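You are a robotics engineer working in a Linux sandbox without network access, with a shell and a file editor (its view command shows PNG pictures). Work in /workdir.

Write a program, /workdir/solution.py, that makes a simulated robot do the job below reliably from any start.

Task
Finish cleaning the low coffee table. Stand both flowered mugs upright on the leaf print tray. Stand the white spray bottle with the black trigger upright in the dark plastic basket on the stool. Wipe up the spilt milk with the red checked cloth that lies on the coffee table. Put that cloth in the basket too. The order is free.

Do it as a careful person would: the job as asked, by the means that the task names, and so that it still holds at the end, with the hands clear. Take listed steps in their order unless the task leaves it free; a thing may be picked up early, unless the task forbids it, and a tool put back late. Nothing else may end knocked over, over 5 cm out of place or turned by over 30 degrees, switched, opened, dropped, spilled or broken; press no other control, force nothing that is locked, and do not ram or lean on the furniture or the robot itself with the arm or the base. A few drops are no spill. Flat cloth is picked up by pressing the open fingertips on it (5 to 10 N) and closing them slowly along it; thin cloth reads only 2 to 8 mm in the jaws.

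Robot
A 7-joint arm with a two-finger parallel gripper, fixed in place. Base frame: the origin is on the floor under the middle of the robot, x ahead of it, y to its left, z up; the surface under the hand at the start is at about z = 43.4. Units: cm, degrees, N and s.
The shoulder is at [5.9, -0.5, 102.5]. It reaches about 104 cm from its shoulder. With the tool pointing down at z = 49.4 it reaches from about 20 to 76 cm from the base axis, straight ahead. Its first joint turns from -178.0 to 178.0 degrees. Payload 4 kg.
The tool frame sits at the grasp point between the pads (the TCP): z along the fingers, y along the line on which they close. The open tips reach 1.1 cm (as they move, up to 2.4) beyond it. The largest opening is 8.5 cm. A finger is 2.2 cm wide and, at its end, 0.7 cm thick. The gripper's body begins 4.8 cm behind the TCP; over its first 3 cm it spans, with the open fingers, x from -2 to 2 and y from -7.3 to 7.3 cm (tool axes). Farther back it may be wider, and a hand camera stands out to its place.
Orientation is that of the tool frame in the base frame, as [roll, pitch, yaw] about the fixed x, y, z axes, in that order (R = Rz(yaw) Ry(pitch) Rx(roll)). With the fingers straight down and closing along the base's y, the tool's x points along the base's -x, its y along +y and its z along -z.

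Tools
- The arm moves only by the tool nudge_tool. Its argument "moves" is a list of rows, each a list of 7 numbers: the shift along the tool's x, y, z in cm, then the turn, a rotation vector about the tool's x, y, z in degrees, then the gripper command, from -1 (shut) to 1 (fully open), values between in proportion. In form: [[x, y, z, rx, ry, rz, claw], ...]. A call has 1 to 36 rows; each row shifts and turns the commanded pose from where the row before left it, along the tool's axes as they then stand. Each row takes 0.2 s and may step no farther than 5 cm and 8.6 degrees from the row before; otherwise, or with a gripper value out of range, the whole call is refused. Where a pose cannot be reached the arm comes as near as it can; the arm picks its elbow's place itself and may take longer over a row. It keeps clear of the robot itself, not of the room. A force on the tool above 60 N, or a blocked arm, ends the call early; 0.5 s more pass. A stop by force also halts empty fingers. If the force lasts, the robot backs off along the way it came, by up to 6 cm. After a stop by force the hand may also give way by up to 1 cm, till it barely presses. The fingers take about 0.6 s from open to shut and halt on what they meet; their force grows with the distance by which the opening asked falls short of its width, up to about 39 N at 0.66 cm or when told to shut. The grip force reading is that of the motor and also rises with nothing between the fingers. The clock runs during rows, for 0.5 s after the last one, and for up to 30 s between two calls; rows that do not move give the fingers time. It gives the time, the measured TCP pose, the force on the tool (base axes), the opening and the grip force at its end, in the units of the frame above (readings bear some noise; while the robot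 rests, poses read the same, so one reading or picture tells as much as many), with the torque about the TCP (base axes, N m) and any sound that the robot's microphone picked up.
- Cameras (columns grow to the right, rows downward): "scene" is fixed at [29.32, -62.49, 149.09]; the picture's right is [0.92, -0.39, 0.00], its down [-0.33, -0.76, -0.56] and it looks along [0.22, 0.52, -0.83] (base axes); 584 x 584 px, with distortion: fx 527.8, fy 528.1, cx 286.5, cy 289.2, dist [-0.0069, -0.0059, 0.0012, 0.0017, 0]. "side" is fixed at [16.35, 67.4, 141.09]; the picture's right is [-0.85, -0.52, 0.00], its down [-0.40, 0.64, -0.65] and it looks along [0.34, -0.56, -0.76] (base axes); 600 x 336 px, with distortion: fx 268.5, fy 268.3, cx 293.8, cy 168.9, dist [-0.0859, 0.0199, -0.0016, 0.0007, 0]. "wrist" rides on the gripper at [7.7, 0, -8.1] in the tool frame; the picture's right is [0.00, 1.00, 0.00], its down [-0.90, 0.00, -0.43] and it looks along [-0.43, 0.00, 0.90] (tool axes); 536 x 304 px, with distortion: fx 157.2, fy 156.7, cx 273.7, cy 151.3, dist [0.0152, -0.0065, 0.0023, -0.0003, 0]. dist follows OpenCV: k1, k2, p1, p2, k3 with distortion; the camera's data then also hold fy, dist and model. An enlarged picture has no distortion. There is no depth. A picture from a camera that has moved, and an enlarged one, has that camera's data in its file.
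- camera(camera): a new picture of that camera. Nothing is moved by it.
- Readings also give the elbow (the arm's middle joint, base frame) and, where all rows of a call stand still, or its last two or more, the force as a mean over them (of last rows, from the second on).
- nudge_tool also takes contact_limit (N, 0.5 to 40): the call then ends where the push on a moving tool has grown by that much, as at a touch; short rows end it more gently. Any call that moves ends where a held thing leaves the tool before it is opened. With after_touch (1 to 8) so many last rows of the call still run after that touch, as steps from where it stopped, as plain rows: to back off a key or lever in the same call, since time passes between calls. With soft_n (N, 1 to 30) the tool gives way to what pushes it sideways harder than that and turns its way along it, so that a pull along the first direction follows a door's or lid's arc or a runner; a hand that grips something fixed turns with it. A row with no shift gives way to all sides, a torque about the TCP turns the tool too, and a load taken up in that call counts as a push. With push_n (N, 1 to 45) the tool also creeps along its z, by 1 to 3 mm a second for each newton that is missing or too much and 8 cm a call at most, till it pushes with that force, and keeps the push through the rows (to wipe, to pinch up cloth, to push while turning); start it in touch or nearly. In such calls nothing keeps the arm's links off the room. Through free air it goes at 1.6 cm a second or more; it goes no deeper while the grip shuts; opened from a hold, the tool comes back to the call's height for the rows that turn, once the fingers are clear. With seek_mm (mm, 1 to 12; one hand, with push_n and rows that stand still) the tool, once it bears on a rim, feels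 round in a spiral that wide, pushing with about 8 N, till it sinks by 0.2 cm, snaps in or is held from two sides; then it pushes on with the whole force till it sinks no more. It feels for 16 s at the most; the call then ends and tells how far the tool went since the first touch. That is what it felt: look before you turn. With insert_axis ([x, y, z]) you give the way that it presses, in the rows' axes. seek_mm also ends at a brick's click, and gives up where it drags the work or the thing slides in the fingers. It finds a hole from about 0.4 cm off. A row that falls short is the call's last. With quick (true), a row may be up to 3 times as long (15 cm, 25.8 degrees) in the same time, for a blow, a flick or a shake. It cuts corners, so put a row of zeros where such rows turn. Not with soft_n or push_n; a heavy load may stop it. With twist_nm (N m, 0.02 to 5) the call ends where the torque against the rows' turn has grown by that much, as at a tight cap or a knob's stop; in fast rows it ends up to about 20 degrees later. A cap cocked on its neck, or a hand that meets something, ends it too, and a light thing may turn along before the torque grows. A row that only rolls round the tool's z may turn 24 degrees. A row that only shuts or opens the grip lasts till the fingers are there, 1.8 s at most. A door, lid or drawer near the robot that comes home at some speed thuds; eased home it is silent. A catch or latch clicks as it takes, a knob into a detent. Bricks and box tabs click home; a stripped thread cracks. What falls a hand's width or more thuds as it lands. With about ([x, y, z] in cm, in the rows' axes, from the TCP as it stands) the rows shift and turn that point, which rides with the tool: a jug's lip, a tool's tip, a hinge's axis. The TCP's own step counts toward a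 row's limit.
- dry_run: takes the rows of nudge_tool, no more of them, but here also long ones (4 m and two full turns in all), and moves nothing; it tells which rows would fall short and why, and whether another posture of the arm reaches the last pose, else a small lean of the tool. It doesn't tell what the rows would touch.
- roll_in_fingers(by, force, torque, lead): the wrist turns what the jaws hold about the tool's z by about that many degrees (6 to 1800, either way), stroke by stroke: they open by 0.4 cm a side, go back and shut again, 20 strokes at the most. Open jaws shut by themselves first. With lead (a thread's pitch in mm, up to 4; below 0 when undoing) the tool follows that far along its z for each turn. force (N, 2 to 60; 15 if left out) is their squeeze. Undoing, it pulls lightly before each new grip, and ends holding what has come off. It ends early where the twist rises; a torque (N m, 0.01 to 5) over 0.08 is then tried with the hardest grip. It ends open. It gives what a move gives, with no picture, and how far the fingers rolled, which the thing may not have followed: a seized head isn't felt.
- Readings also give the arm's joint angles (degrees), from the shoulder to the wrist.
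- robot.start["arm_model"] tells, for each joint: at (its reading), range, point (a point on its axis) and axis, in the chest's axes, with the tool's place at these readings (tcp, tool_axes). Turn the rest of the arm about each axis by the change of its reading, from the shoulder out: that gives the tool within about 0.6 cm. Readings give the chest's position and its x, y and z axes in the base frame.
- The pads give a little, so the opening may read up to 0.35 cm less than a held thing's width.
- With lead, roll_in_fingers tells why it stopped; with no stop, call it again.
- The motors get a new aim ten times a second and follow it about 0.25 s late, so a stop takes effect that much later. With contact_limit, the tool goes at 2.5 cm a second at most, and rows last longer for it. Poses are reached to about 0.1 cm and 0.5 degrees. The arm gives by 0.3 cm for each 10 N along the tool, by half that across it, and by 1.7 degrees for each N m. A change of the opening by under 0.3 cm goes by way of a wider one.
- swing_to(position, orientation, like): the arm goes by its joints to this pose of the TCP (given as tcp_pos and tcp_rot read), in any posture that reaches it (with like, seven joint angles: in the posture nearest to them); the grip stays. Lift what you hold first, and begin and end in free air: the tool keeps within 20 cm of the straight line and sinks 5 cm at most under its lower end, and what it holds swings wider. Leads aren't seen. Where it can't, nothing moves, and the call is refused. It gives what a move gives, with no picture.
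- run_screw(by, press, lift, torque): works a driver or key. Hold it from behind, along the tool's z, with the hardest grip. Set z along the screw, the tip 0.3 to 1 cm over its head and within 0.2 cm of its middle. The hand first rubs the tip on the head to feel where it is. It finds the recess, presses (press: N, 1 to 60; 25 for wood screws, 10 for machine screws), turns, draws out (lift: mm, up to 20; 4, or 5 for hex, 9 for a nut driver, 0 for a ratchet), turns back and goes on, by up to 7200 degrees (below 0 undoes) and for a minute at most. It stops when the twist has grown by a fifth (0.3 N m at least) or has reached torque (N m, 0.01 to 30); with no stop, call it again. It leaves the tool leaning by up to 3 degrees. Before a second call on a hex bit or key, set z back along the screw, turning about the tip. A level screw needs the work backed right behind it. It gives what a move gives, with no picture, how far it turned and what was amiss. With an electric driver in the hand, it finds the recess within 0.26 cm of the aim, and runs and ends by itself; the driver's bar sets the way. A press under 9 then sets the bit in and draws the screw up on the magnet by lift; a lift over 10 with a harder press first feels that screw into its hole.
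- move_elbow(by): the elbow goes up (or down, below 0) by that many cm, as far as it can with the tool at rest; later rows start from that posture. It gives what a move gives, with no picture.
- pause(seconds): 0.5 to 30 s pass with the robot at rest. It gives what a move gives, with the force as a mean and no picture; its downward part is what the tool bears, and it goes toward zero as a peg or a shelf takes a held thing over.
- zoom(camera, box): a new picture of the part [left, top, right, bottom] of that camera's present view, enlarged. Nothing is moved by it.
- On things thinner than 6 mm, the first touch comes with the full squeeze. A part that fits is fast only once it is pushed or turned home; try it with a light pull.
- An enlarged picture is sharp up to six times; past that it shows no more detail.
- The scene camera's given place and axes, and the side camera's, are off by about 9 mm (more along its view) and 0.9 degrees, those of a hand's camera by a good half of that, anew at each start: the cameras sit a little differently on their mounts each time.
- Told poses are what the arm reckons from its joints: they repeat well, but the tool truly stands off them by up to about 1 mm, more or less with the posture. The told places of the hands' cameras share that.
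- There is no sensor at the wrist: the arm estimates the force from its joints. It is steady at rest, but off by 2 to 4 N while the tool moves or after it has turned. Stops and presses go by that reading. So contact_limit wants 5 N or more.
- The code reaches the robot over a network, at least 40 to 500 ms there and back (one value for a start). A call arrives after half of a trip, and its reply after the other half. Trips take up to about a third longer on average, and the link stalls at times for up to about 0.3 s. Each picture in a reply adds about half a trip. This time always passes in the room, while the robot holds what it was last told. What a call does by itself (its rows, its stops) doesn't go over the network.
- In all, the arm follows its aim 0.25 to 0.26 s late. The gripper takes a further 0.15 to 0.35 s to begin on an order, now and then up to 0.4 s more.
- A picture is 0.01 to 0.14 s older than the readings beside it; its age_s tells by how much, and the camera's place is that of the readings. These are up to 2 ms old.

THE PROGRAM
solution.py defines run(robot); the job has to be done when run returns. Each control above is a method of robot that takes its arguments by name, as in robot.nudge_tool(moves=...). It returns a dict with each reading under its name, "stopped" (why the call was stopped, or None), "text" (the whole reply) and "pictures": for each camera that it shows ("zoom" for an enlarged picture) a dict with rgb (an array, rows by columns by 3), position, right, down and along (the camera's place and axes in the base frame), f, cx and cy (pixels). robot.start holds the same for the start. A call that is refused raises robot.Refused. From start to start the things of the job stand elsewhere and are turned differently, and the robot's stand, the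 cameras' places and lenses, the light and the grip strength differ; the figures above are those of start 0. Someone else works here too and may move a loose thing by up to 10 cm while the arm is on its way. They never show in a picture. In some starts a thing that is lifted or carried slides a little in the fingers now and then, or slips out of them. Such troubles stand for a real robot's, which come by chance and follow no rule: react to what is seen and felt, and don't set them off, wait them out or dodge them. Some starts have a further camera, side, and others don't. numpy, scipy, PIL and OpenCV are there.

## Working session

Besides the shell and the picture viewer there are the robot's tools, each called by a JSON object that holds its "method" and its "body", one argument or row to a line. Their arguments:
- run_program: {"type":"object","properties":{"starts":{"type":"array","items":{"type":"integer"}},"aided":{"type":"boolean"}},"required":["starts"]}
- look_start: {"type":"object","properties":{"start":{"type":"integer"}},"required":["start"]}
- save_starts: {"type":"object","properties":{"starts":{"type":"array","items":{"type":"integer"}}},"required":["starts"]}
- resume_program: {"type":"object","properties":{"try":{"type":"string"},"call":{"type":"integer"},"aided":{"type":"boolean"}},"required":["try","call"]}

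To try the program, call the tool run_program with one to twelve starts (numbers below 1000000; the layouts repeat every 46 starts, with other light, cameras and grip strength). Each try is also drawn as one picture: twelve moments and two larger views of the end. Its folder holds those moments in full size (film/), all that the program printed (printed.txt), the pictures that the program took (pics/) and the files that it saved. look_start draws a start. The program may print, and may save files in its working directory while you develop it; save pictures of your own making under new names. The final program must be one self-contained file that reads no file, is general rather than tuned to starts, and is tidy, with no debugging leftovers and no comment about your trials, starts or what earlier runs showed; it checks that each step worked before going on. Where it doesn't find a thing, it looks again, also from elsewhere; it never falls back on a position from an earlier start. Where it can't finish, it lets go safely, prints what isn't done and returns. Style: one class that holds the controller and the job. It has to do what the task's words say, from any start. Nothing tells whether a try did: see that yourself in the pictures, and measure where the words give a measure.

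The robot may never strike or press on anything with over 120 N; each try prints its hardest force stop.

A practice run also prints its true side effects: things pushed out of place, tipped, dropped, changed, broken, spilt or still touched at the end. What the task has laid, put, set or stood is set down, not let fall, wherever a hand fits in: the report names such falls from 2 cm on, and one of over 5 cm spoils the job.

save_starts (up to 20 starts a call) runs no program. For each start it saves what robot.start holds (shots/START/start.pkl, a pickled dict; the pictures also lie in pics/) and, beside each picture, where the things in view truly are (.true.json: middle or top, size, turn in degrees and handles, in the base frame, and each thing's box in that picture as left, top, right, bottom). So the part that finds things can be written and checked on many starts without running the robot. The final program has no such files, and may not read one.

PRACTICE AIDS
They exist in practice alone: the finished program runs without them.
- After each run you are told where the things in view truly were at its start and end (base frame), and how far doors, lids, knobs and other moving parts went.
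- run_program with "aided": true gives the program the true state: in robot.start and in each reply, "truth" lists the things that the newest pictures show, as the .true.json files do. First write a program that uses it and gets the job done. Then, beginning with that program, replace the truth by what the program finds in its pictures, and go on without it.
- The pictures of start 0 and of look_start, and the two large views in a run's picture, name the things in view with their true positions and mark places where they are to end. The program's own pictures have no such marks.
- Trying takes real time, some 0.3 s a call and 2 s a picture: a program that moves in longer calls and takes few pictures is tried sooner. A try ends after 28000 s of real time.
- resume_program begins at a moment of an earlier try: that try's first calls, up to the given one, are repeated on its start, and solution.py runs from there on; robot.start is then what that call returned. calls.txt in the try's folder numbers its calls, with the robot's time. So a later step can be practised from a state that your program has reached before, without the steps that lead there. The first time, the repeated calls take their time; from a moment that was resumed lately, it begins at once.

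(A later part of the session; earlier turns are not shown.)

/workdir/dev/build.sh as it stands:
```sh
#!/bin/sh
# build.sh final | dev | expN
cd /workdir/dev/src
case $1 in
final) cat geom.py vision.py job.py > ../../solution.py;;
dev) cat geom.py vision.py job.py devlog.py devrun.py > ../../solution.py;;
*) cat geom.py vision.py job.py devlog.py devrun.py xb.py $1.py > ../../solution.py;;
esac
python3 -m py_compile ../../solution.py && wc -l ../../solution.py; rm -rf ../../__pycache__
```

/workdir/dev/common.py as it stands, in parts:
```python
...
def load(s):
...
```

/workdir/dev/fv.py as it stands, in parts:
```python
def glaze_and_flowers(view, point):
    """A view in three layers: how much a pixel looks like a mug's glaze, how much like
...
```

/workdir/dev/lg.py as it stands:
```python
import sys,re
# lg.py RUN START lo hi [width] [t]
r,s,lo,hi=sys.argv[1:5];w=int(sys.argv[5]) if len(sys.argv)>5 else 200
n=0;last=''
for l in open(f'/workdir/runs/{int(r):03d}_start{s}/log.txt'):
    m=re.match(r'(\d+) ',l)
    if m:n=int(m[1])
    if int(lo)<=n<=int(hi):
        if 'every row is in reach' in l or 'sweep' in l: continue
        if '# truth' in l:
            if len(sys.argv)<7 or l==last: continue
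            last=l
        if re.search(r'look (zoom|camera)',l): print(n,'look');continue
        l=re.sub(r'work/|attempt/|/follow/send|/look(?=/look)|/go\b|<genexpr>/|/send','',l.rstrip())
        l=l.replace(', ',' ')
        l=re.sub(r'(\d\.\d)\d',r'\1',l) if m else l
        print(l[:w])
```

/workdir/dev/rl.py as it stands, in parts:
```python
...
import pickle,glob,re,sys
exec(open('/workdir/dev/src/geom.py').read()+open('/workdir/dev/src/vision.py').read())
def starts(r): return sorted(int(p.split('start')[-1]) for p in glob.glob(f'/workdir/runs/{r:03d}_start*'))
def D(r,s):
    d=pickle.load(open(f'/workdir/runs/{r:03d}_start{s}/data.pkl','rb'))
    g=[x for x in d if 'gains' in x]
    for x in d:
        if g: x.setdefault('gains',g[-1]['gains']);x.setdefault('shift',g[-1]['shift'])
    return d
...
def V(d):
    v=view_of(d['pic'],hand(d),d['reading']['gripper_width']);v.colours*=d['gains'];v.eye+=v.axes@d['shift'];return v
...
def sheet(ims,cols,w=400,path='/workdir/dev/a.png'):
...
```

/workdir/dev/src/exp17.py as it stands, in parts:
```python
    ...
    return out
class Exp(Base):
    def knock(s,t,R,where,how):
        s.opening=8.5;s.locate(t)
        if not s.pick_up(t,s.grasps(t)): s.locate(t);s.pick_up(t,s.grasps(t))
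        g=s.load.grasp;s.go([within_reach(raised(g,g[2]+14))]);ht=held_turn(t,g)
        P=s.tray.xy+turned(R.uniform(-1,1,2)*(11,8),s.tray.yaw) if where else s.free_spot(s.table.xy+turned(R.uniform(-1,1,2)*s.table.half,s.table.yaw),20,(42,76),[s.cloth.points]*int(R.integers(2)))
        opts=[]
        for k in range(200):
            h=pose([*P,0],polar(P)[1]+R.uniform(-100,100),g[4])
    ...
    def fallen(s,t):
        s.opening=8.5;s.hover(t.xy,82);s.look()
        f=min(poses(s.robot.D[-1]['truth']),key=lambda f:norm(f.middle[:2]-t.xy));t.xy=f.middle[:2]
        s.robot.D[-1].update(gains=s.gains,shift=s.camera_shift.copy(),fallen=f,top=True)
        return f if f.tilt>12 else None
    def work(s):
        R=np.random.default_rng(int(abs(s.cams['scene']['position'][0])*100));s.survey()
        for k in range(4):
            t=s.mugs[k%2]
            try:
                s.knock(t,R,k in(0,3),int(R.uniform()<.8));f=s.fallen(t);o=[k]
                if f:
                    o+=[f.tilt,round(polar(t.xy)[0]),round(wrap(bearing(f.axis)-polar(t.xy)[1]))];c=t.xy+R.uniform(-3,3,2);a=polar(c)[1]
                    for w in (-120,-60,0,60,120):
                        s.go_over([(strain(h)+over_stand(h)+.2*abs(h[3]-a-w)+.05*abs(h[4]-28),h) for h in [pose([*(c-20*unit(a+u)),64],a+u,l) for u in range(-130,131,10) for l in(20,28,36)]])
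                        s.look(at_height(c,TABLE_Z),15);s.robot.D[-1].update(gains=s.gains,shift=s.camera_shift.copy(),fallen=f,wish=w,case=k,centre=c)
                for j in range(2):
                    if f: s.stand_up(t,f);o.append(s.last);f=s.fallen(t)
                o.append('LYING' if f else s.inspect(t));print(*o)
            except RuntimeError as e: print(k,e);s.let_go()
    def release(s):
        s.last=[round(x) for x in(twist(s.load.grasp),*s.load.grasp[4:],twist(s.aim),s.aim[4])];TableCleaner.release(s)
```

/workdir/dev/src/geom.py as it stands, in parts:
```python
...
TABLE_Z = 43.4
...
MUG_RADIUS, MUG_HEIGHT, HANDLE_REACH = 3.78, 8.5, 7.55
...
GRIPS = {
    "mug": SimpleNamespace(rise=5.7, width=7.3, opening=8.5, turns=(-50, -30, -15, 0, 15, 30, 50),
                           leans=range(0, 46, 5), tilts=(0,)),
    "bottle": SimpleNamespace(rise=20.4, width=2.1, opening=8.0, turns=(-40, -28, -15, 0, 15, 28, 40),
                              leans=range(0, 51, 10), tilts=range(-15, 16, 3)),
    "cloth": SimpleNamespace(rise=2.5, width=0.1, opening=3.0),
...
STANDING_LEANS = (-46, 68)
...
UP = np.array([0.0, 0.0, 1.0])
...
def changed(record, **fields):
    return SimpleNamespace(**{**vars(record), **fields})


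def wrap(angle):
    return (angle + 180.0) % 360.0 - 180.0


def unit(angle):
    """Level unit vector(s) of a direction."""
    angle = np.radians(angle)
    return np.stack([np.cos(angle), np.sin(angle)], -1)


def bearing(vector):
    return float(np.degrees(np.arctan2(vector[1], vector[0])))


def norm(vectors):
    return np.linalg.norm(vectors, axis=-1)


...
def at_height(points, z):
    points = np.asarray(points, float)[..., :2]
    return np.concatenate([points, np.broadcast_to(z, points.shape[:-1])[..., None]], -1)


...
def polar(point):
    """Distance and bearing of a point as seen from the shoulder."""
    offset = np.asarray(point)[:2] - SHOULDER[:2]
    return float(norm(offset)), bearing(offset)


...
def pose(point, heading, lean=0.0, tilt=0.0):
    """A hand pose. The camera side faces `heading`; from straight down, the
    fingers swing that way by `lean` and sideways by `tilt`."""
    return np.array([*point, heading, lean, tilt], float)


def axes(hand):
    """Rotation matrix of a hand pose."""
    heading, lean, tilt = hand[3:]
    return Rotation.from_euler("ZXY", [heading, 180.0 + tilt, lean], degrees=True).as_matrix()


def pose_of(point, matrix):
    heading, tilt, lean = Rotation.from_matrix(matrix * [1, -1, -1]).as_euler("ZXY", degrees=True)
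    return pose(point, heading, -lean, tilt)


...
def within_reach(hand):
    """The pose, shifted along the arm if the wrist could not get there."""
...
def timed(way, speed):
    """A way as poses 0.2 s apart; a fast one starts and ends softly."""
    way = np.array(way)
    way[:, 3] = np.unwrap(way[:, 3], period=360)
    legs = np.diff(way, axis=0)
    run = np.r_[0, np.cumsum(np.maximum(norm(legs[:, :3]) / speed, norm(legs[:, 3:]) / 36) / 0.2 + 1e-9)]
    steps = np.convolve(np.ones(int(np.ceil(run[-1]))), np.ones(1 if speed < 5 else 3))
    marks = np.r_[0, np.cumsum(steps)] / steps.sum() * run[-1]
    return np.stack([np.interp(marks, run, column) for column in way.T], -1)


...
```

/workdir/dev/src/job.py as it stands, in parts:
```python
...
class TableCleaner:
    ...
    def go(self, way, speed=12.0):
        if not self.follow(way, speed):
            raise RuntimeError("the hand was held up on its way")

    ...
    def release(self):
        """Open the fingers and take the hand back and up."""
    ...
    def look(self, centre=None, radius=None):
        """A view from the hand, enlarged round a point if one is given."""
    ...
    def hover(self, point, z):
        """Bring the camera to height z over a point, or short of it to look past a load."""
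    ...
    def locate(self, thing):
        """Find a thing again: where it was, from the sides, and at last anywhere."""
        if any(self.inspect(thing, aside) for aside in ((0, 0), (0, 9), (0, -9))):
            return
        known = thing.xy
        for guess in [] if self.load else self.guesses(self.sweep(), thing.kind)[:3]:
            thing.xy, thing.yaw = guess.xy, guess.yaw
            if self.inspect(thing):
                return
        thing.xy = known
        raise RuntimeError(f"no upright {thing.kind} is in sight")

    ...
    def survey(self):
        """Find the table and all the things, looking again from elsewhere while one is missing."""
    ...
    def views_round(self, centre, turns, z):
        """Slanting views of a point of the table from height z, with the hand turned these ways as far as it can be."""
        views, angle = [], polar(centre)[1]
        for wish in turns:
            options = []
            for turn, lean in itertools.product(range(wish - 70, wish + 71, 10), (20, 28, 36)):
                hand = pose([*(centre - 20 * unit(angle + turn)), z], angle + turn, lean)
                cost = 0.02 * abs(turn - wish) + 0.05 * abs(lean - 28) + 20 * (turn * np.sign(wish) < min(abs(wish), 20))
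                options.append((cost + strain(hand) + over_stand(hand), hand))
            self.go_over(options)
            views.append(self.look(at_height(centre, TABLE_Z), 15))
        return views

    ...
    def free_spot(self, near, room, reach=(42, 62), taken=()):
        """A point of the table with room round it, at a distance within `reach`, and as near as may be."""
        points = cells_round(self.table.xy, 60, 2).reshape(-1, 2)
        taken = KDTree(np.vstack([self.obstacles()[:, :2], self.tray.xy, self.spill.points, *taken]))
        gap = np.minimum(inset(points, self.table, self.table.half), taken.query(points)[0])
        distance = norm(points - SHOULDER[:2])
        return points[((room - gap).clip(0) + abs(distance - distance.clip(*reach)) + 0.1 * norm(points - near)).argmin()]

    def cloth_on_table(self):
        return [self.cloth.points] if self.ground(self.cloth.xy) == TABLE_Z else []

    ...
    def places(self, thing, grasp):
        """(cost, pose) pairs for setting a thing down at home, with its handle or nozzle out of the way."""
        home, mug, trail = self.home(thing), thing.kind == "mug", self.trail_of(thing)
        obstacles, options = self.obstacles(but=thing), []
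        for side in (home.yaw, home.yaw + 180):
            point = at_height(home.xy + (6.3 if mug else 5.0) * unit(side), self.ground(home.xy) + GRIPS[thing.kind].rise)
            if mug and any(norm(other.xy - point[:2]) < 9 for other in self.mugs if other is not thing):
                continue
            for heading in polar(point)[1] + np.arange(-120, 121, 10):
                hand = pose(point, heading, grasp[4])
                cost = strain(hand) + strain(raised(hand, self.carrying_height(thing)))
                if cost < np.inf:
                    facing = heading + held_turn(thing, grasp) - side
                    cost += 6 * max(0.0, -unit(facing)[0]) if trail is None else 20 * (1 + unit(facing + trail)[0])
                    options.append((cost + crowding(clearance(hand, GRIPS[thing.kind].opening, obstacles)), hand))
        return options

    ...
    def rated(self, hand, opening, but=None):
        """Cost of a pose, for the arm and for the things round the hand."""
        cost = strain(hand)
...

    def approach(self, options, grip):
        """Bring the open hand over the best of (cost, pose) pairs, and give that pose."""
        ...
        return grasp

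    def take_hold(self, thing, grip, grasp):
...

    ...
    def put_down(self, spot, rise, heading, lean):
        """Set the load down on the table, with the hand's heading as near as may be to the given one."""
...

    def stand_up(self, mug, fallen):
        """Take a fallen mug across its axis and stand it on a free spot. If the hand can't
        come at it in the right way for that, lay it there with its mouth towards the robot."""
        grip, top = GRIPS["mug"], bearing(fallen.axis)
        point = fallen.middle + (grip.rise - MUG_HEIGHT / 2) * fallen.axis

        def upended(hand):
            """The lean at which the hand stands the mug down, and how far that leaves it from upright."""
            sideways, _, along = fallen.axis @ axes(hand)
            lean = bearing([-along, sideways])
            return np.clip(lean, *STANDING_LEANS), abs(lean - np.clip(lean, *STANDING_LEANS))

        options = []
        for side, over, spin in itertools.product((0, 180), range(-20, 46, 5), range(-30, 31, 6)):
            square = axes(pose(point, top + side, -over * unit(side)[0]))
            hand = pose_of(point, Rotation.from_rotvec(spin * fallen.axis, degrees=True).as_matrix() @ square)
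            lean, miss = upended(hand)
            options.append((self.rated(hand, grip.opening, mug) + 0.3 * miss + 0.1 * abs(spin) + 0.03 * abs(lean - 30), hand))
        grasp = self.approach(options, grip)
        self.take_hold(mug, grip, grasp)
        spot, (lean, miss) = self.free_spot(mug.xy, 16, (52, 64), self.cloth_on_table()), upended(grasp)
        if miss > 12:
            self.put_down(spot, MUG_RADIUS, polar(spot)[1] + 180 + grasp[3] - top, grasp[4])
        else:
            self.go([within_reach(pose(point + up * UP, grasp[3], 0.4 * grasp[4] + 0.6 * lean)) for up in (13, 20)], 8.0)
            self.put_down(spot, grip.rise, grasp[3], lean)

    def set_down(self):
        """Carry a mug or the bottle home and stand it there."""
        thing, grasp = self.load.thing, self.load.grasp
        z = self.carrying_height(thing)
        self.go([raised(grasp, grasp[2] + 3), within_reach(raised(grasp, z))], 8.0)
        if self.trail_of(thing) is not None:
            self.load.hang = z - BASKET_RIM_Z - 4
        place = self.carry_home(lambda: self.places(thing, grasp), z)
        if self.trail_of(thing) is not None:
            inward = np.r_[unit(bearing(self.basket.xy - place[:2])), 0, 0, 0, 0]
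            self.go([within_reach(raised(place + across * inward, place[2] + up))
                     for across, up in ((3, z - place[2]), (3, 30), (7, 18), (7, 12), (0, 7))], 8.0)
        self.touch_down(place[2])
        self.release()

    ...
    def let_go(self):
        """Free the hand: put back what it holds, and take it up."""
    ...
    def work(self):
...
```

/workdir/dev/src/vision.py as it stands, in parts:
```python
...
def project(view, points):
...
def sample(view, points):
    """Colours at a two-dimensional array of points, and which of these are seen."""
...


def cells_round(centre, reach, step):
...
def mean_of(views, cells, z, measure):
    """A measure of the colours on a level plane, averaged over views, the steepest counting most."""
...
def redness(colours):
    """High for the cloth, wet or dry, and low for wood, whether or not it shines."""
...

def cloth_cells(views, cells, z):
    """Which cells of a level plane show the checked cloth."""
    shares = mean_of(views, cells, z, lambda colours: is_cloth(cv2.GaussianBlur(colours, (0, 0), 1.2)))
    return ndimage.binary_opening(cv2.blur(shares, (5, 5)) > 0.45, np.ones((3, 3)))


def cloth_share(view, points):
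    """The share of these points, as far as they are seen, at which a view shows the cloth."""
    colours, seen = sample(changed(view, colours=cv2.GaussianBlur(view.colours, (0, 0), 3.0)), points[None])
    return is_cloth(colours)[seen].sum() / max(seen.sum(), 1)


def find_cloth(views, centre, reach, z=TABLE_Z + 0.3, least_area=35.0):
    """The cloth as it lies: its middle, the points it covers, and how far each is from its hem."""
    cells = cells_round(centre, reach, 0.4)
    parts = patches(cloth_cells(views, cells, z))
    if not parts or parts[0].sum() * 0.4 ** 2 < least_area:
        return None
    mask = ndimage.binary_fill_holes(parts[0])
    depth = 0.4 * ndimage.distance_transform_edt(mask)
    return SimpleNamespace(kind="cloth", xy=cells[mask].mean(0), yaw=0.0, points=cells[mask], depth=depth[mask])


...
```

```bash
cd /workdir/dev; python3 - <<'E'
def rep(a,b):
    global s
    assert s.count(a)==1,(s.count(a),a);s=s.replace(a,b)
def between(a,b,new):
    global s
    i=s.index(a);j=s.index(b,i);s=s[:i]+new+s[j:]
p='src/vision.py';s=open(p).read()
between("def cloth_share(","def find_cloth(","")
rep("def cloth_cells(",'''def glaze_and_flowers(view, centre):
    """A view in three layers: how much a pixel looks like a mug's glaze, how much like its
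    flowered wall, and how bright it is."""
    red, green, blue = np.moveaxis(view.colours, -1, 0)
    glaze = (green > 45) & (green > 0.9 * red) & (green < 1.4 * blue)
    glaze &= (green > 1.02 * blue) | (green > 0.97 * green.max())
    size = 0.4 * view.focal[0] / norm(view.eye - at_height(centre, TABLE_Z))
    flowers = np.prod([(cv2.GaussianBlur(np.float32(mask), (0, 0), size) / share).clip(0, 1)
                       for mask, share in ((redness(view.colours) > 0.2, 0.12), (glaze, 0.4))], 0)
    glaze = cv2.GaussianBlur(np.float32(glaze), (0, 0), size / 2)
    return changed(view, colours=np.dstack([glaze - 0.5, flowers - 0.4, np.log(green + 8)]))


def find_flowers(views, centre, reach, others):
    """The most flowery place round a centre, apart from the other mugs; None if there is none."""
    views, cells = [glaze_and_flowers(view, centre) for view in views], cells_round(centre, reach, 0.5)
    flowers = ndimage.uniform_filter(mean_of(views, cells, TABLE_Z + 6, lambda layers: layers[..., 1] + 0.4), 11)
    for other in others:
        flowers[norm(cells - other.xy) < 6] = 0.0
    return cells.reshape(-1, 2)[flowers.argmax()] if flowers.max() > 0.1 else None


def mug_fit(view, middles, tops):
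    """How well mugs with these middles and axes fit a layered view: by their flowered wall
    and plain ends, and by the bright lip that tells the mouth from the foot."""
    sights = (view.eye - middles) / norm(view.eye - middles)[:, None]
    across, circle = np.cross(tops, sights), unit(np.arange(0, 360, 20))
    wall, mouth = norm(across), (tops * sights).sum(1)
    normals = circle @ np.stack([across, np.cross(across, tops)], 1) / wall[:, None, None]

    def ring(rise, radius):
        layers, seen = sample(view, (middles + (rise - MUG_HEIGHT / 2) * tops)[:, None] + radius * normals)
        return np.moveaxis(layers, -1, 0) * seen

    body = lip = 0.0
    for rise in np.linspace(0.8, 7.4, 6):
        radius = 3.2 + 0.06 * rise
        edge = ring(rise, radius - 0.3)[0] - ring(rise, radius + 0.4)[0]
        body += wall * ((ring(rise, radius)[1] * circle[:, 1].clip(0)).mean(1) + 0.15 * edge[:, [0, 9]].mean(1))
    for sense, rise, radius in ((1, MUG_HEIGHT, 3.5), (-1, 0.0, 3.0)):
        glaze, flowers, shade = np.stack([ring(rise, radius + out) for out in np.linspace(-1.6, 0.4, 6)], 1)
        facing = (sense * mouth).clip(0)
        body += facing * (glaze - flowers - 0.4)[:5].mean((0, 2))
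        lip += sense * facing * ((shade[3:].max(0) - shade[:3].min(0))[:, 10:].clip(-0.1, 0.2).mean(1) - 0.05)
    return body, lip


def mug_pose(views, spot):
    """The middle and the axis of a mug that stands, leans or lies at a spot; None if none fits."""
    views = [glaze_and_flowers(view, spot) for view in views]
    chance, found = np.random.default_rng(0), []
    for way in unit(np.arange(0, 360, 45)):
        best, spread = np.r_[spot, TABLE_Z + 4.2, way, 0.4], np.array([1.8, 1.8, 0.7, 0.3, 0.3, 0.5])
        for _ in range(14):
            poses = best + spread * chance.normal(size=(200, 6))
            poses[:, 2] = poses[:, 2].clip(TABLE_Z + 3.4)
            poses[:, 3:] /= norm(poses[:, 3:])[:, None]
            body, lip = np.mean([mug_fit(view, poses[:, :3], poses[:, 3:]) for view in views], 0)
            kept = poses[body.argsort()[-20:]]
            best, spread = kept.mean(0), 0.4 * spread + 0.6 * kept.std(0)
        found.append(SimpleNamespace(middle=best[:3], axis=best[3:] / norm(best[3:]), score=body.max() + 4 * lip.mean()))
    mug = max(found, key=lambda mug: mug.score)
    return mug if mug.score > 0.5 else None


def cloth_cells(''')
open(p,'w').write(s)

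p='src/job.py';s=open(p).read()
rep('''        """Find a thing again: where it was, from the sides, and at last anywhere."""
        if any(''','''        """Find a thing again: where it was, from the sides, and at last anywhere."""
        if thing.kind == "mug" and thing is self.dropped:
            self.right_mug(thing)
        if any(''')
rep('''        thing.xy = known
        raise''','''        thing.xy, self.dropped = known, self.dropped or thing
        raise''')
rep("views.append(self.look(at_height(centre, TABLE_Z), 15))","views.append(self.look(at_height(centre, TABLE_Z + 2), 15))")
between("    def stand_up(","    def set_down(",'''    def stand_up(self, mug, fallen):
        """Take a fallen mug across its axis and stand it on a free spot. If the hand can't
        come at it in the right way for that, lay it there with its mouth towards the robot."""
        grip, top = GRIPS["mug"], bearing(fallen.axis)

        def upended(hand):
            """The lean at which the hand stands the mug down, and how far that leaves it from upright."""
            sideways, _, along = fallen.axis @ axes(hand)
            lean = bearing([-along, sideways])
            return np.clip(lean, *STANDING_LEANS), abs(lean - np.clip(lean, *STANDING_LEANS))

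        options = []
        for side, over_mouth, spin in itertools.product((0, 180), range(-55, 46, 5), range(-30, 31, 6)):
            point = fallen.middle + (1.3 if over_mouth > -25 else -1.3) * fallen.axis
            square = axes(pose(point, top + side, -over_mouth * unit(side)[0]))
            hand = pose_of(point, Rotation.from_rotvec(spin * fallen.axis, degrees=True).as_matrix() @ square)
            lean, miss = upended(hand)
            cost = 0.3 * miss + 0.1 * abs(spin) + 0.03 * abs(lean - 30)
            options.append((cost + self.rated(hand, grip.opening, mug), hand))
        grasp = self.approach(options, grip)
        self.take_hold(mug, grip, grasp)
        spot, (lean, miss) = self.free_spot(mug.xy, 16, (52, 64), self.cloth_on_table()), upended(grasp)
        if miss > 12:
            self.put_down(spot, 3.5, polar(spot)[1] + 180 + grasp[3] - top, grasp[4])
        else:
            self.go([within_reach(pose(grasp[:3] + up * UP, grasp[3], 0.4 * grasp[4] + 0.6 * lean)) for up in (13, 20)], 8.0)
            self.put_down(spot, grip.rise, grasp[3], lean)

    def right_mug(self, mug):
        """See how a mug that may have fallen has come to rest, and stand it up if need be."""
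        others = [other for other in self.mugs if other is not mug]
        for _ in range(3):
            self.hover(mug.xy, 82.0)
            views = [self.look(at_height(mug.xy + 12 * way, TABLE_Z + 4), 12) for way in unit(np.arange(0, 360, 60))]
            spot = find_flowers(views, mug.xy, 22, others)
            views = self.views_round(mug.xy if spot is None else spot, (-120, 0, 120), 66)
            spot = find_flowers(views, mug.xy if spot is None else spot, 8, others)
            seen = None if spot is None else mug_pose(views, spot)
            if seen:
                mug.xy = seen.middle[:2]
            if not seen or seen.axis[2] > unit(15)[0]:
                return
            self.stand_up(mug, seen)

''')
rep("cost = 0.02 * abs(turn - wish)","cost = 0.06 * abs(turn - wish)")
rep("range(wish - 70, wish + 71, 10)","range(-120, 121, 10)")
open(p,'w').write(s)
E
cat > src/exp18.py <<'E'
exec(''.join(open('/dev/null')))
E
python3 - <<'E'
s=open('/workdir/dev/src/exp17.py').read()
i=s.index("    def work(s):");j=s.index("    def release(s):")
s=s[:i]+'''    def work(s):
        R=np.random.default_rng(int(abs(s.cams['scene']['position'][1])*100));s.survey()
        for k in range(3):
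            t=s.mugs[k%2];s.o=[k]
            try:
                s.knock(t,R,k!=1,int(R.uniform()<.7));s.dropped=t;t.xy=t.xy+R.uniform(-6,6,2);s.locate(t);print(*s.o,'LYING' if s.fallen(t) else 'ok')
            except RuntimeError as e: print(*s.o,e);s.let_go()
    def stand_up(s,m,g):
        f=min(poses(s.robot.D[-1]['truth']),key=lambda f:norm(f.middle-g.middle))
        s.o+=['t%d r%d d%d err %.1f %d'%(f.tilt,polar(f.middle)[0],wrap(bearing(f.axis)-polar(f.middle)[1]),norm(f.middle-g.middle),np.degrees(np.arccos(f.axis@g.axis)))];super().stand_up(m,g)
'''+s[j:]
open('/workdir/dev/src/exp18.py','w').write(s.replace("(42,76)","(42,74)"))
E
sh build.sh exp18
```

```text
1569 ../../solution.py
```

{"method": "run_program", "body": {
  "starts": [14,16,19,21,25,27,28],
  "aided": true
}}

```text
start 14: the program ran to its end; ended at 428 s after 211 calls; force stops 0; side effects: mug tipped; mug was dropped, not set down; flowered mug was let fall 5 cm into its place; picture: runs/030_start14/film.png
truly, at the start (base frame, cm): flowered mug middle [46.7, 59.7, 47.7], turned 107.0 degrees; leaf print tray top [63.3, 19.8, 43.7], turned 85.0 degrees; flowered mug middle [44.2, 35.3, 47.7], turned 165.0 degrees; spray bottle middle [76.3, -5.0, 52.0], turned -90.0 degrees; plastic basket top [58.1, -32.8, 45.3], turned -97.0 degrees; checked cloth middle [52.2, -0.1, 43.7], its own corners [[39.2, 13.5, 43.5], [38.5, -12.4, 43.5], [64.8, -13.0, 43.5], [64.8, 12.5, 43.8]], 100% lying open; plastic basket middle [58.1, -32.8, 50.7], turned -97.0 degrees; spray head middle [76.3, -4.2, 54.6], turned -90.0 degrees; black spray nozzle middle [76.3, 0.9, 64.0], turned to 90.0 degrees (shut 0.0, open 90.0); black spray trigger middle [76.3, -0.2, 60.6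], turned to -0.0 degrees (shut 0.0, open 22.0)
truly, at the end (base frame, cm): flowered mug middle [48.1, 31.8, 46.0], turned -120.0 degrees; leaf print tray top [63.5, 19.8, 43.7], turned 85.0 degrees; flowered mug middle [39.2, 34.9, 47.7], turned -44.0 degrees; spray bottle middle [76.3, -5.0, 52.0], turned -90.0 degrees; plastic basket top [58.1, -32.8, 45.3], turned -97.0 degrees; checked cloth middle [52.2, -0.1, 43.7], its own corners [[39.2, 13.5, 43.5], [38.5, -12.4, 43.5], [64.8, -13.0, 43.5], [64.9, 12.5, 43.8]], 100% lying open; plastic basket middle [58.1, -32.8, 50.7], turned -97.0 degrees; leaf print tray middle [63.5, 19.8, 44.2], turned 85.0 degrees; black spray nozzle middle [76.3, 0.9, 64.0], turned to 90.0 degrees (shut 0.0, open 90.0); black spray trigger middle [76.3, -0.2, 60.6], turned to -0.0 degrees (shut 0.0, open 22.0); spray head middle [76.3, -4.2, 54.6], turned -90.0 degrees
truly, parts that move: black spray nozzle turns from 0 (shut) to 90 (open) degrees: 90 at the start, 90 to 90 on the way, 90 at the end; black spray trigger turns from 0 (shut) to 22 (open) degrees: -0 at the start, -0 to -0 on the way, -0 at the end
0 t86 r67 d111 err 0.3 1 ok
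1 ok
2 t77 r61 d-161 err 0.4 0 the mug slipped out of the fingers

start 16: the program ran to its end; ended at 370 s after 232 calls; force stops 0; side effects: none; picture: runs/030_start16/film.png
truly, at the start (base frame, cm): flowered mug middle [39.2, 59.2, 47.7], turned 88.0 degrees; leaf print tray top [68.9, 42.3, 43.7], turned -70.0 degrees; flowered mug middle [55.4, 13.2, 47.7], turned 14.0 degrees; spray bottle middle [77.0, -1.0, 52.0], turned -90.0 degrees; plastic basket top [62.2, -40.1, 45.3], turned -89.0 degrees; checked cloth middle [57.1, -5.2, 43.5], its own corners [[43.8, 8.5, 43.5], [43.4, -17.5, 43.5], [69.7, -18.3, 43.5], [70.1, 7.8, 43.5]], 100% lying open; plastic basket middle [62.2, -40.1, 50.7], turned -89.0 degrees; black spray nozzle middle [77.0, 4.9, 64.0], turned to 90.0 degrees (shut 0.0, open 90.0); spray head middle [77.0, -0.2, 54.6], turned -90.0 degrees; black spray trigger middle [77.0, 3.8, 60.6], turned to -0.0 degrees (shut 0.0, open 22.0)
truly, at the end (base frame, cm): flowered mug middle [45.9, 48.2, 47.7], turned 7.0 degrees; leaf print tray top [69.0, 42.3, 43.7], turned -70.0 degrees; flowered mug middle [47.6, 32.9, 47.7], turned 49.0 degrees; spray bottle middle [77.0, -1.0, 52.0], turned -90.0 degrees; plastic basket top [62.2, -40.1, 45.3], turned -89.0 degrees; checked cloth middle [57.1, -5.2, 43.5], its own corners [[43.8, 8.5, 43.5], [43.4, -17.5, 43.5], [69.7, -18.3, 43.5], [70.1, 7.8, 43.5]], 100% lying open; plastic basket middle [62.2, -40.1, 50.7], turned -89.0 degrees; leaf print tray middle [69.0, 42.3, 44.2], turned -70.0 degrees
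truly, parts that move: black spray nozzle turns from 0 (shut) to 90 (open) degrees: 90 at the start, 90 to 90 on the way, 90 at the end; black spray trigger turns from 0 (shut) to 22 (open) degrees: -0 at the start, -0 to -0 on the way, -0 at the end
0 ok
1 t86 r58 d-33 err 0.9 6 ok
2 t44 r75 d162 err 0.5 9 ok

start 19: the program ran to its end; ended at 610 s after 300 calls; force stops 0; side effects: none; picture: runs/030_start19/film.png
truly, at the start (base frame, cm): flowered mug middle [75.9, 19.8, 47.7], turned 16.0 degrees; leaf print tray top [55.5, 2.1, 43.7], turned 172.0 degrees; flowered mug middle [59.1, 37.4, 47.7], turned 36.0 degrees; spray bottle middle [23.1, 30.7, 52.0], turned 135.0 degrees; plastic basket top [8.8, 67.5, 45.3], turned -46.0 degrees; checked cloth middle [33.7, 48.1, 43.5], its own corners [[52.8, 47.9, 43.5], [34.7, 66.5, 43.5], [15.6, 48.5, 43.5], [33.7, 29.8, 43.5]], 100% lying open; plastic basket middle [8.8, 67.5, 50.7], turned -46.0 degrees; black spray nozzle middle [27.2, 26.5, 64.0], turned to 90.0 degrees (shut 0.0, open 90.0); black spray trigger middle [26.4, 27.3, 60.6], turned to -0.0 degrees (shut 0.0, open 22.0); spray head middle [23.6, 30.1, 54.6], turned 135.0 degrees
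truly, at the end (base frame, cm): flowered mug middle [54.3, 38.4, 47.7], turned 151.0 degrees; leaf print tray top [55.2, 1.9, 43.7], turned 172.0 degrees; flowered mug middle [65.6, 26.8, 47.7], turned 43.0 degrees; spray bottle middle [23.1, 30.7, 52.0], turned 135.0 degrees; plastic basket top [8.8, 67.5, 45.3], turned -46.0 degrees; checked cloth middle [33.7, 48.0, 43.5], its own corners [[52.8, 47.7, 43.5], [34.8, 66.5, 43.5], [15.6, 48.5, 43.5], [33.7, 29.8, 43.5]], 100% lying open; plastic basket middle [8.8, 67.5, 50.7], turned -46.0 degrees; black spray nozzle middle [27.2, 26.5, 64.0], turned to 90.0 degrees (shut 0.0, open 90.0); black spray trigger middle [26.4, 27.3, 60.6], turned to -0.0 degrees (shut 0.0, open 22.0); leaf print tray middle [55.2, 1.9, 44.2], turned 172.0 degrees; spray head middle [23.6, 30.1, 54.6], turned 135.0 degrees
truly, parts that move: black spray nozzle turns from 0 (shut) to 90 (open) degrees: 90 at the start, 90 to 90 on the way, 90 at the end; black spray trigger turns from 0 (shut) to 22 (open) degrees: -0 at the start, -0 to -0 on the way, -0 at the end
0 t0 r41 d-97 err 1.8 20 t0 r58 d-143 err 2.0 21 ok
1 t86 r52 d-161 err 0.5 4 ok
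2 t86 r38 d-147 err 0.4 2 ok

start 21: the program ran to its end; ended at 72 s after 53 calls; force stops 0; side effects: mug is still touched; picture: runs/030_start21/film.png
truly, at the start (base frame, cm): flowered mug middle [74.9, 8.1, 47.7], turned 44.0 degrees; leaf print tray top [79.6, -23.8, 43.7], turned -137.0 degrees; flowered mug middle [61.4, -4.5, 47.7], turned -61.0 degrees; spray bottle middle [52.8, -49.1, 52.0], turned -135.0 degrees; plastic basket top [12.6, -74.2, 45.3], turned 139.0 degrees; checked cloth middle [29.7, -44.1, 43.5], its own corners [[29.9, -24.9, 43.5], [11.2, -43.1, 43.5], [29.3, -62.2, 43.5], [48.0, -44.0, 43.5]], 100% lying open; plastic basket middle [12.6, -74.2, 50.7], turned 139.0 degrees
truly, at the end (base frame, cm): flowered mug middle [74.9, 8.1, 61.6], turned 44.0 degrees; leaf print tray top [79.6, -23.8, 43.7], turned -137.0 degrees; flowered mug middle [61.4, -4.5, 47.7], turned -61.0 degrees; spray bottle middle [52.8, -49.1, 52.0], turned -135.0 degrees; plastic basket top [12.6, -74.2, 45.3], turned 139.0 degrees; checked cloth middle [29.7, -44.1, 43.5], its own corners [[29.9, -24.9, 43.5], [11.2, -43.1, 43.5], [29.3, -62.2, 43.5], [48.0, -44.0, 43.5]], 100% lying open; plastic basket middle [12.6, -74.2, 50.7], turned 139.0 degrees; leaf print tray middle [79.6, -23.8, 44.2], turned -137.0 degrees
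truly, parts that move: black spray nozzle turns from 0 (shut) to 90 (open) degrees: 90 at the start, 90 to 90 on the way, 90 at the end; black spray trigger turns from 0 (shut) to 22 (open) degrees: -0 at the start, -0 to -0 on the way, -0 at the end
EXC Refused('row 15 steps farther than a row can; nothing moved') None

start 25: the program ran to its end; ended at 276 s after 163 calls; force stops 0; side effects: none; picture: runs/030_start25/film.png
truly, at the start (base frame, cm): flowered mug middle [44.9, 38.1, 47.7], turned 92.0 degrees; leaf print tray top [81.5, 28.1, 43.7], turned -99.0 degrees; flowered mug middle [58.6, 17.1, 47.7], turned -2.0 degrees; spray bottle middle [82.0, -8.2, 52.0], turned -90.0 degrees; plastic basket top [66.5, -49.3, 45.3], turned -73.0 degrees; checked cloth middle [62.1, -10.2, 43.5], its own corners [[48.8, 3.5, 43.5], [48.4, -22.5, 43.5], [74.7, -23.2, 43.5], [75.1, 2.8, 43.5]], 100% lying open; plastic basket middle [66.5, -49.3, 50.7], turned -73.0 degrees; spray head middle [82.0, -7.4, 54.6], turned -90.0 degrees; black spray nozzle middle [82.0, -2.3, 64.0], turned to 90.0 degrees (shut 0.0, open 90.0); black spray trigger middle [82.0, -3.4, 60.6], turned to -0.0 degrees (shut 0.0, open 22.0)
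truly, at the end (base frame, cm): flowered mug middle [82.6, 29.4, 47.8], turned -10.0 degrees; leaf print tray top [81.5, 28.1, 43.7], turned -99.0 degrees; flowered mug middle [50.7, 18.7, 47.7], turned 18.0 degrees; spray bottle middle [82.0, -8.2, 52.0], turned -90.0 degrees; plastic basket top [66.5, -49.3, 45.3], turned -73.0 degrees; checked cloth middle [62.1, -10.2, 43.5], its own corners [[48.8, 3.5, 43.5], [48.4, -22.5, 43.5], [74.7, -23.2, 43.5], [75.1, 2.8, 43.5]], 100% lying open; plastic basket middle [66.5, -49.3, 50.7], turned -73.0 degrees; leaf print tray middle [81.5, 28.1, 44.2], turned -99.0 degrees; black spray nozzle middle [82.0, -2.3, 64.0], turned to 90.0 degrees (shut 0.0, open 90.0); black spray trigger middle [82.0, -3.4, 60.6], turned to -0.0 degrees (shut 0.0, open 22.0); spray head middle [82.0, -7.4, 54.6], turned -90.0 degrees
truly, parts that move: black spray nozzle turns from 0 (shut) to 90 (open) degrees: 90 at the start, 90 to 90 on the way, 90 at the end; black spray trigger turns from 0 (shut) to 22 (open) degrees: -0 at the start, -0 to -0 on the way, -0 at the end
0 the arm can't get there
1 ok
2 t29 r80 d-42 err 0.4 2 nothing is felt under the hand

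start 27: the program ran to its end; ended at 653 s after 334 calls; force stops 0; side effects: none; picture: runs/030_start27/film.png
truly, at the start (base frame, cm): flowered mug middle [59.5, 60.3, 47.7], turned -61.0 degrees; leaf print tray top [76.9, 31.6, 43.7], turned -50.0 degrees; flowered mug middle [44.9, 27.9, 47.7], turned 4.0 degrees; spray bottle middle [82.0, 3.5, 52.0], turned -90.0 degrees; plastic basket top [69.6, -28.1, 45.3], turned -93.0 degrees; checked cloth middle [62.2, 4.8, 43.5], its own corners [[48.8, 18.5, 43.5], [48.4, -7.5, 43.5], [74.7, -8.3, 43.5], [75.1, 17.8, 43.5]], 100% lying open; plastic basket middle [69.6, -28.1, 50.7], turned -93.0 degrees; black spray nozzle middle [82.0, 9.4, 64.0], turned to 90.0 degrees (shut 0.0, open 90.0); spray head middle [82.0, 4.3, 54.6], turned -90.0 degrees; black spray trigger middle [82.0, 8.3, 60.6], turned to -0.0 degrees (shut 0.0, open 22.0)
truly, at the end (base frame, cm): flowered mug middle [51.2, 47.1, 47.7], turned 5.0 degrees; leaf print tray top [75.9, 31.0, 43.7], turned -48.0 degrees; flowered mug middle [50.6, 29.6, 47.7], turned -37.0 degrees; spray bottle middle [82.0, 3.5, 52.0], turned -90.0 degrees; plastic basket top [69.6, -28.1, 45.3], turned -93.0 degrees; checked cloth middle [62.2, 4.8, 43.5], its own corners [[48.8, 18.5, 43.5], [48.4, -7.5, 43.5], [74.7, -8.3, 43.5], [75.1, 17.8, 43.5]], 100% lying open; plastic basket middle [69.6, -28.1, 50.7], turned -93.0 degrees; leaf print tray middle [75.9, 31.0, 44.2], turned -48.0 degrees
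truly, parts that move: black spray nozzle turns from 0 (shut) to 90 (open) degrees: 90 at the start, 90 to 90 on the way, 90 at the end; black spray trigger turns from 0 (shut) to 22 (open) degrees: -0 at the start, -0 to -0 on the way, -0 at the end
0 t86 r75 d163 err 0.4 171 t86 r64 d-81 err 0.7 2 ok
1 t0 r54 d70 err 1.9 27 t29 r52 d-53 err 0.2 8 ok
2 t86 r82 d103 err 0.3 1 ok

start 28: the program ran to its end; ended at 279 s after 170 calls; force stops 0; side effects: mug was dropped, not set down; flowered mug was let fall 12 cm into its place; picture: runs/030_start28/film.png
truly, at the start (base frame, cm): flowered mug middle [45.9, 28.4, 47.7], turned -168.0 degrees; leaf print tray top [73.1, 30.7, 43.7], turned 82.0 degrees; flowered mug middle [53.9, 12.3, 47.7], turned -93.0 degrees; spray bottle middle [72.0, -10.8, 52.0], turned -90.0 degrees; plastic basket top [58.7, -45.1, 45.3], turned 67.0 degrees; checked cloth middle [52.1, -10.2, 43.5], its own corners [[38.8, 3.5, 43.5], [38.4, -22.5, 43.5], [64.7, -23.3, 43.5], [65.1, 2.8, 43.5]], 100% lying open; plastic basket middle [58.7, -45.1, 50.7], turned 67.0 degrees; black spray nozzle middle [72.0, -4.9, 64.0], turned to 90.0 degrees (shut 0.0, open 90.0); black spray trigger middle [72.0, -6.0, 60.6], turned to -0.0 degrees (shut 0.0, open 22.0); spray head middle [72.0, -10.0, 54.6], turned -90.0 degrees; leaf print tray middle [73.1, 30.7, 44.2], turned 82.0 degrees
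truly, at the end (base frame, cm): flowered mug middle [71.2, 27.4, 48.0], turned 112.0 degrees; leaf print tray top [73.1, 30.7, 43.7], turned 82.0 degrees; flowered mug middle [48.8, 32.6, 47.7], turned -12.0 degrees; spray bottle middle [72.0, -10.8, 52.0], turned -90.0 degrees; plastic basket top [58.7, -45.1, 45.3], turned 67.0 degrees; checked cloth middle [52.1, -10.2, 43.5], its own corners [[38.8, 3.5, 43.5], [38.4, -22.5, 43.5], [64.7, -23.3, 43.5], [65.1, 2.8, 43.5]], 100% lying open; plastic basket middle [58.7, -45.1, 50.7], turned 67.0 degrees; leaf print tray middle [73.1, 30.7, 44.2], turned 82.0 degrees; black spray nozzle middle [72.0, -4.9, 64.0], turned to 90.0 degrees (shut 0.0, open 90.0); black spray trigger middle [72.0, -6.0, 60.6], turned to -0.0 degrees (shut 0.0, open 22.0); spray head middle [72.0, -10.0, 54.6], turned -90.0 degrees
truly, parts that move: black spray nozzle turns from 0 (shut) to 90 (open) degrees: 90 at the start, 90 to 90 on the way, 90 at the end; black spray trigger turns from 0 (shut) to 22 (open) degrees: -0 at the start, -0 to -0 on the way, -0 at the end
0 ok
1 t86 r40 d-143 err 0.5 1 ok
2 the mug slipped out of the fingers
```

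```bash
cd /workdir/dev; python3 lg.py 30 25 146 158 210; cat > t2.py <<'E'
exec(open('rl.py').read());s_=open('src/exp17.py').read();exec(s_[:s_.index('class Exp')])
C=[dict(c,views=[c['views'][i] for i in(0,2,4)]) for c in pickle.load(open('fallen.pkl','rb'))]
for s in starts(30):
    L=[x for x in D(30,s) if 'views_round' in x['tag']]
    for i in range(0,len(L)-2,3):
        v=[V(x) for x in L[i:i+3]];h=hand(L[i+1]);c=h[:2]+20*unit(h[3])
        P=[p for x in L[i:i+3] for p in poses(x['truth'])];f=min(P,key=lambda f:norm(f.middle[:2]-c))
        C.append(dict(s=s,k=L[i]['n'],f=f,centre=c,views=v))
pickle.dump(C,open('fallen2.pkl','wb'));print(len(C))
E
python3 t2.py
cat > t3.py <<'E'
exec(open('rl.py').read())
from multiprocessing import Pool
C=pickle.load(open('fallen2.pkl','rb'));cv2.setNumThreads(1)
def one(c):
    v=c['views'];f=c['f'];sp=find_flowers(v,c['centre'],8,[]);g=mug_pose(v,sp)
    if not g: return '%d:%d none'%(c['s'],c['k'])
    a=np.degrees(np.arccos(g.axis@f.axis));e=norm(g.middle-f.middle)
    return '%d:%d t%d c%.0f sp%.1f sc %.2f err %.1f ang %.0f'%(c['s'],c['k'],f.tilt,norm(c['centre']-f.middle[:2]),norm(sp-f.middle[:2]),g.score,e,a) if a>7 or e>.8 or g.score<.8 else ''
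with Pool(2) as p: print('\n'.join(filter(None,p.map(one,C))))
E
python3 - <<'E'
p='src/vision.py';s=open(p).read()
s=s.replace("""    for way in unit(np.arange(0, 360, 45)):
        best, spread = np.r_[spot, TABLE_Z + 4.2, way, 0.4], np.array([1.8, 1.8, 0.7, 0.3, 0.3, 0.5])
        for _ in range(14):""","""    for axis in (UP, UP, *at_height(unit(np.arange(0, 360, 45)), 0.2)):
        best, spread = np.r_[spot, TABLE_Z + 4.2, axis], np.array([2.2, 2.2, 0.8, 0.35, 0.35, 0.35])
        for _ in range(16):""")
open(p,'w').write(s)
E
python3 t3.py
```

```text
   # best 2.3 of 2.3 [ 80.6  29.9  47.3 -10.   40.1   2.7]
147 locate/right_mug/stand_up/stand_up/approach/travel 12  t 234.0 [80.6 30.0 58.3] [-176.6 -40.0 -12.2] F [-1.6 -1.4 2.7] w 8.5 0.0 j [44 91 38 50 -16 16 -49]
148 locate/right_mug/stand_up/stand_up/approach/travel 4  t 235.5 [80.6 29.9 54.3] [-176.8 -40.1 -12.0] F [-1.2 -0.6 2.0] w 8.5 0.0 j [44 96 40 45 -17 16 -52]
149 locate/right_mug/stand_up/stand_up/take_hold/feel_way/follow 15 {'contact_limit': 12} t 239.1 [80.6 29.8 47.2] [-176.8 -40.1 -12.0] F [-1.0 1.2 -0.8] w 8.5 0.1 j [41 107 46 31 -18 20 -60]
150 locate/right_mug/stand_up/stand_up/take_hold/grip 8  t 241.8 [80.6 29.9 47.2] [-176.2 -39.8 -12.4] F [-0.6 0.4 -1.7] w 6.9 0.0 j [41 106 46 32 -18 20 -59] mean force: [-0.6 0.7 -1.2]
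151 locate/right_mug/stand_up/stand_up/take_hold/grip 3  t 243.8 [80.6 29.9 47.2] [-176.3 -39.8 -12.4] F [-1.0 -0.1 -1.3] w 6.7 36.8 j [41 107 46 32 -18 20 -59] mean force: [-1.0 0.1 -1.3]
152 locate/right_mug/stand_up/stand_up 15  t 247.4 [80.6 29.9 67.2] [180.0 -56.5 -10.0] F [-0.9 1.1 -4.4] w 6.7 37.2 j [59 92 57 65 -16 7 -64]
   # best 0.4 of 0.4 [ 56.7  37.5  49.1 -10.   67.3   0. ]
154 locate/right_mug/stand_up/stand_up/put_down/travel 12  t 250.6 [56.7 37.4 54.6] [179.8 -67.3 -9.7] F [-1.8 1.4 -3.7] w 6.7 36.6 j [100 122 73 73 -33 24 -96]
155 locate/right_mug/stand_up/stand_up/put_down/travel 3  t 251.9 [56.7 37.5 53.0] [179.8 -67.3 -9.7] F [-1.1 1.5 -3.7] w 6.7 37.0 j [100 124 74 70 -33 25 -98]
156 locate/right_mug/stand_up/stand_up/put_down/touch_down/touch_down/feel_way/follow 1 {'contact_limit': 12} t 252.7 [56.7 37.5 52.5] [179.7 -67.3 -9.7] F [-0.7 0.2 -0.3] w 6.7 37.0 j [99 125 74 70 -33 26 -98]
157 locate/right_mug/stand_up/stand_up/put_down/touch_down/touch_down 20 {'contact_limit': 7} t 257.3 [56.7 37.5 47.5] [179.9 -67.2 -9.8] F [0.5 -1.3 -1.7] w 6.7 37.6 j [95 126 69 60 -12 29 -118]
   # TROUBLE nothing is felt under the hand
158 let_go/let_go 18  t 261.6 [80.6 29.8 50.9] [-176.2 -40.3 -12.9] F [1.2 -1.0 -2.0] w 6.7 36.8 j [41 99 33 40 6 17 -70]
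51multiprocessing.pool.RemoteTraceback: 
"""
Traceback (most recent call last):
  File "/workdir/dev/t3.py", line 5, in one
    v=c['views'];f=c['f'];sp=find_flowers(v,c['centre'],8,[]);g=mug_pose(v,sp)
                                                                ~~~~~~~~^^^^^^
  File "<string>", line 595, in mug_pose
  File "<string>", line 552, in glaze_and_flowers
  File "<string>", line 94, in at_height
IndexError: too many indices for array: array is 0-dimensional, but 1 were indexed
"""

The above exception was the direct cause of the following exception:

Traceback (most recent call last):
  File "/workdir/dev/t3.py", line 9, in <module>
    with Pool(2) as p: print('\n'.join(filter(None,p.map(one,C))))
                                                   ~~~~~^^^^^^^
IndexError: too many indices for array: array is 0-dimensional, but 1 were indexed
```

```bash
cd /workdir/dev; python3 - <<'E'
def rep(a,b):
    global s
    assert s.count(a)==1,(s.count(a),a);s=s.replace(a,b)
p='src/job.py';s=open(p).read()
rep('''            point = fallen.middle + (1.3 if over_mouth > -25 else -1.3) * fallen.axis
            square = axes(pose(point, top + side, -over_mouth * unit(side)[0]))
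''','''            square = axes(pose(fallen.middle, top + side, -over_mouth * unit(side)[0]))
            point = fallen.middle + (1.3 if square[:, 2] @ fallen.axis < 0.36 else -1.0) * fallen.axis
''')
open(p,'w').write(s)
p='src/geom.py';s=open(p).read()
rep("norm(legs[:, 3:]) / 36","norm(legs[:, 3:]) / 34")
open(p,'w').write(s)
E
sed -i "s/;g=mug_pose(v,sp)/;g=sp is not None and mug_pose(v,sp)/; s/return '%d:%d none'%(c\['s'\],c\['k'\])/return '%d:%d none t%d c%d'%(c['s'],c['k'],f.tilt,norm(c['centre']-f.middle[:2]))/" t3.py; python3 t3.py
```

```text
14:110 none t0 c6
14:153 none t0 c2
16:106 t86 c0 sp0.4 sc 1.20 err 1.1 ang 9
16:142 none t0 c13
16:183 t44 c2 sp2.0 sc 1.15 err 0.5 ang 9
16:216 t0 c6 sp13.9 sc 0.55 err 17.2 ang 5
19:67 t0 c7 sp4.6 sc 0.74 err 1.8 ang 20
19:102 t0 c3 sp6.1 sc 0.84 err 0.8 ang 11
19:136 none t0 c2
19:212 none t0 c4
19:253 t86 c1 sp0.4 sc 0.79 err 0.4 ang 3
19:286 none t0 c4
25:94 none t0 c1
27:67 t86 c0 sp0.4 sc 1.17 err 0.4 ang 171
27:133 none t0 c6
27:174 t0 c5 sp4.7 sc 0.88 err 1.9 ang 27
27:208 t29 c2 sp2.0 sc 1.14 err 0.3 ang 8
27:241 none t0 c0
27:320 none t0 c0
28:67 t0 c8 sp3.4 sc 0.60 err 0.6 ang 3
28:141 t0 c7 sp3.6 sc 0.63 err 0.2 ang 6
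```

```bash
cd /workdir/dev; cat > t4.py <<'E'
exec(open('rl.py').read())
C=pickle.load(open('fallen2.pkl','rb'));ims=[]
for c in C:
    if (c['s'],c['k']) in eval(sys.argv[1]):
        for v in c['views']:
            f=c['f'];p=project(v,f.middle).astype(int);r=int(9*v.focal[0]/norm(v.eye-f.middle))
            L=glaze_and_flowers(v,f.middle).colours;a=255*(v.colours.clip(0,255)/255)**.75*(.4+.6*v.free[...,None]);b=np.ascontiguousarray((L+[.5,.4,0])*[255,255,0])
            ims+=[cv2.getRectSubPix(np.uint8(x),(2*r,2*r),tuple(map(float,p))) for x in(a,b)]
sheet(ims,6,200)
E
python3 t4.py "((27,67),(27,174),(19,67),(27,241))"
```

```text
(no output)
```

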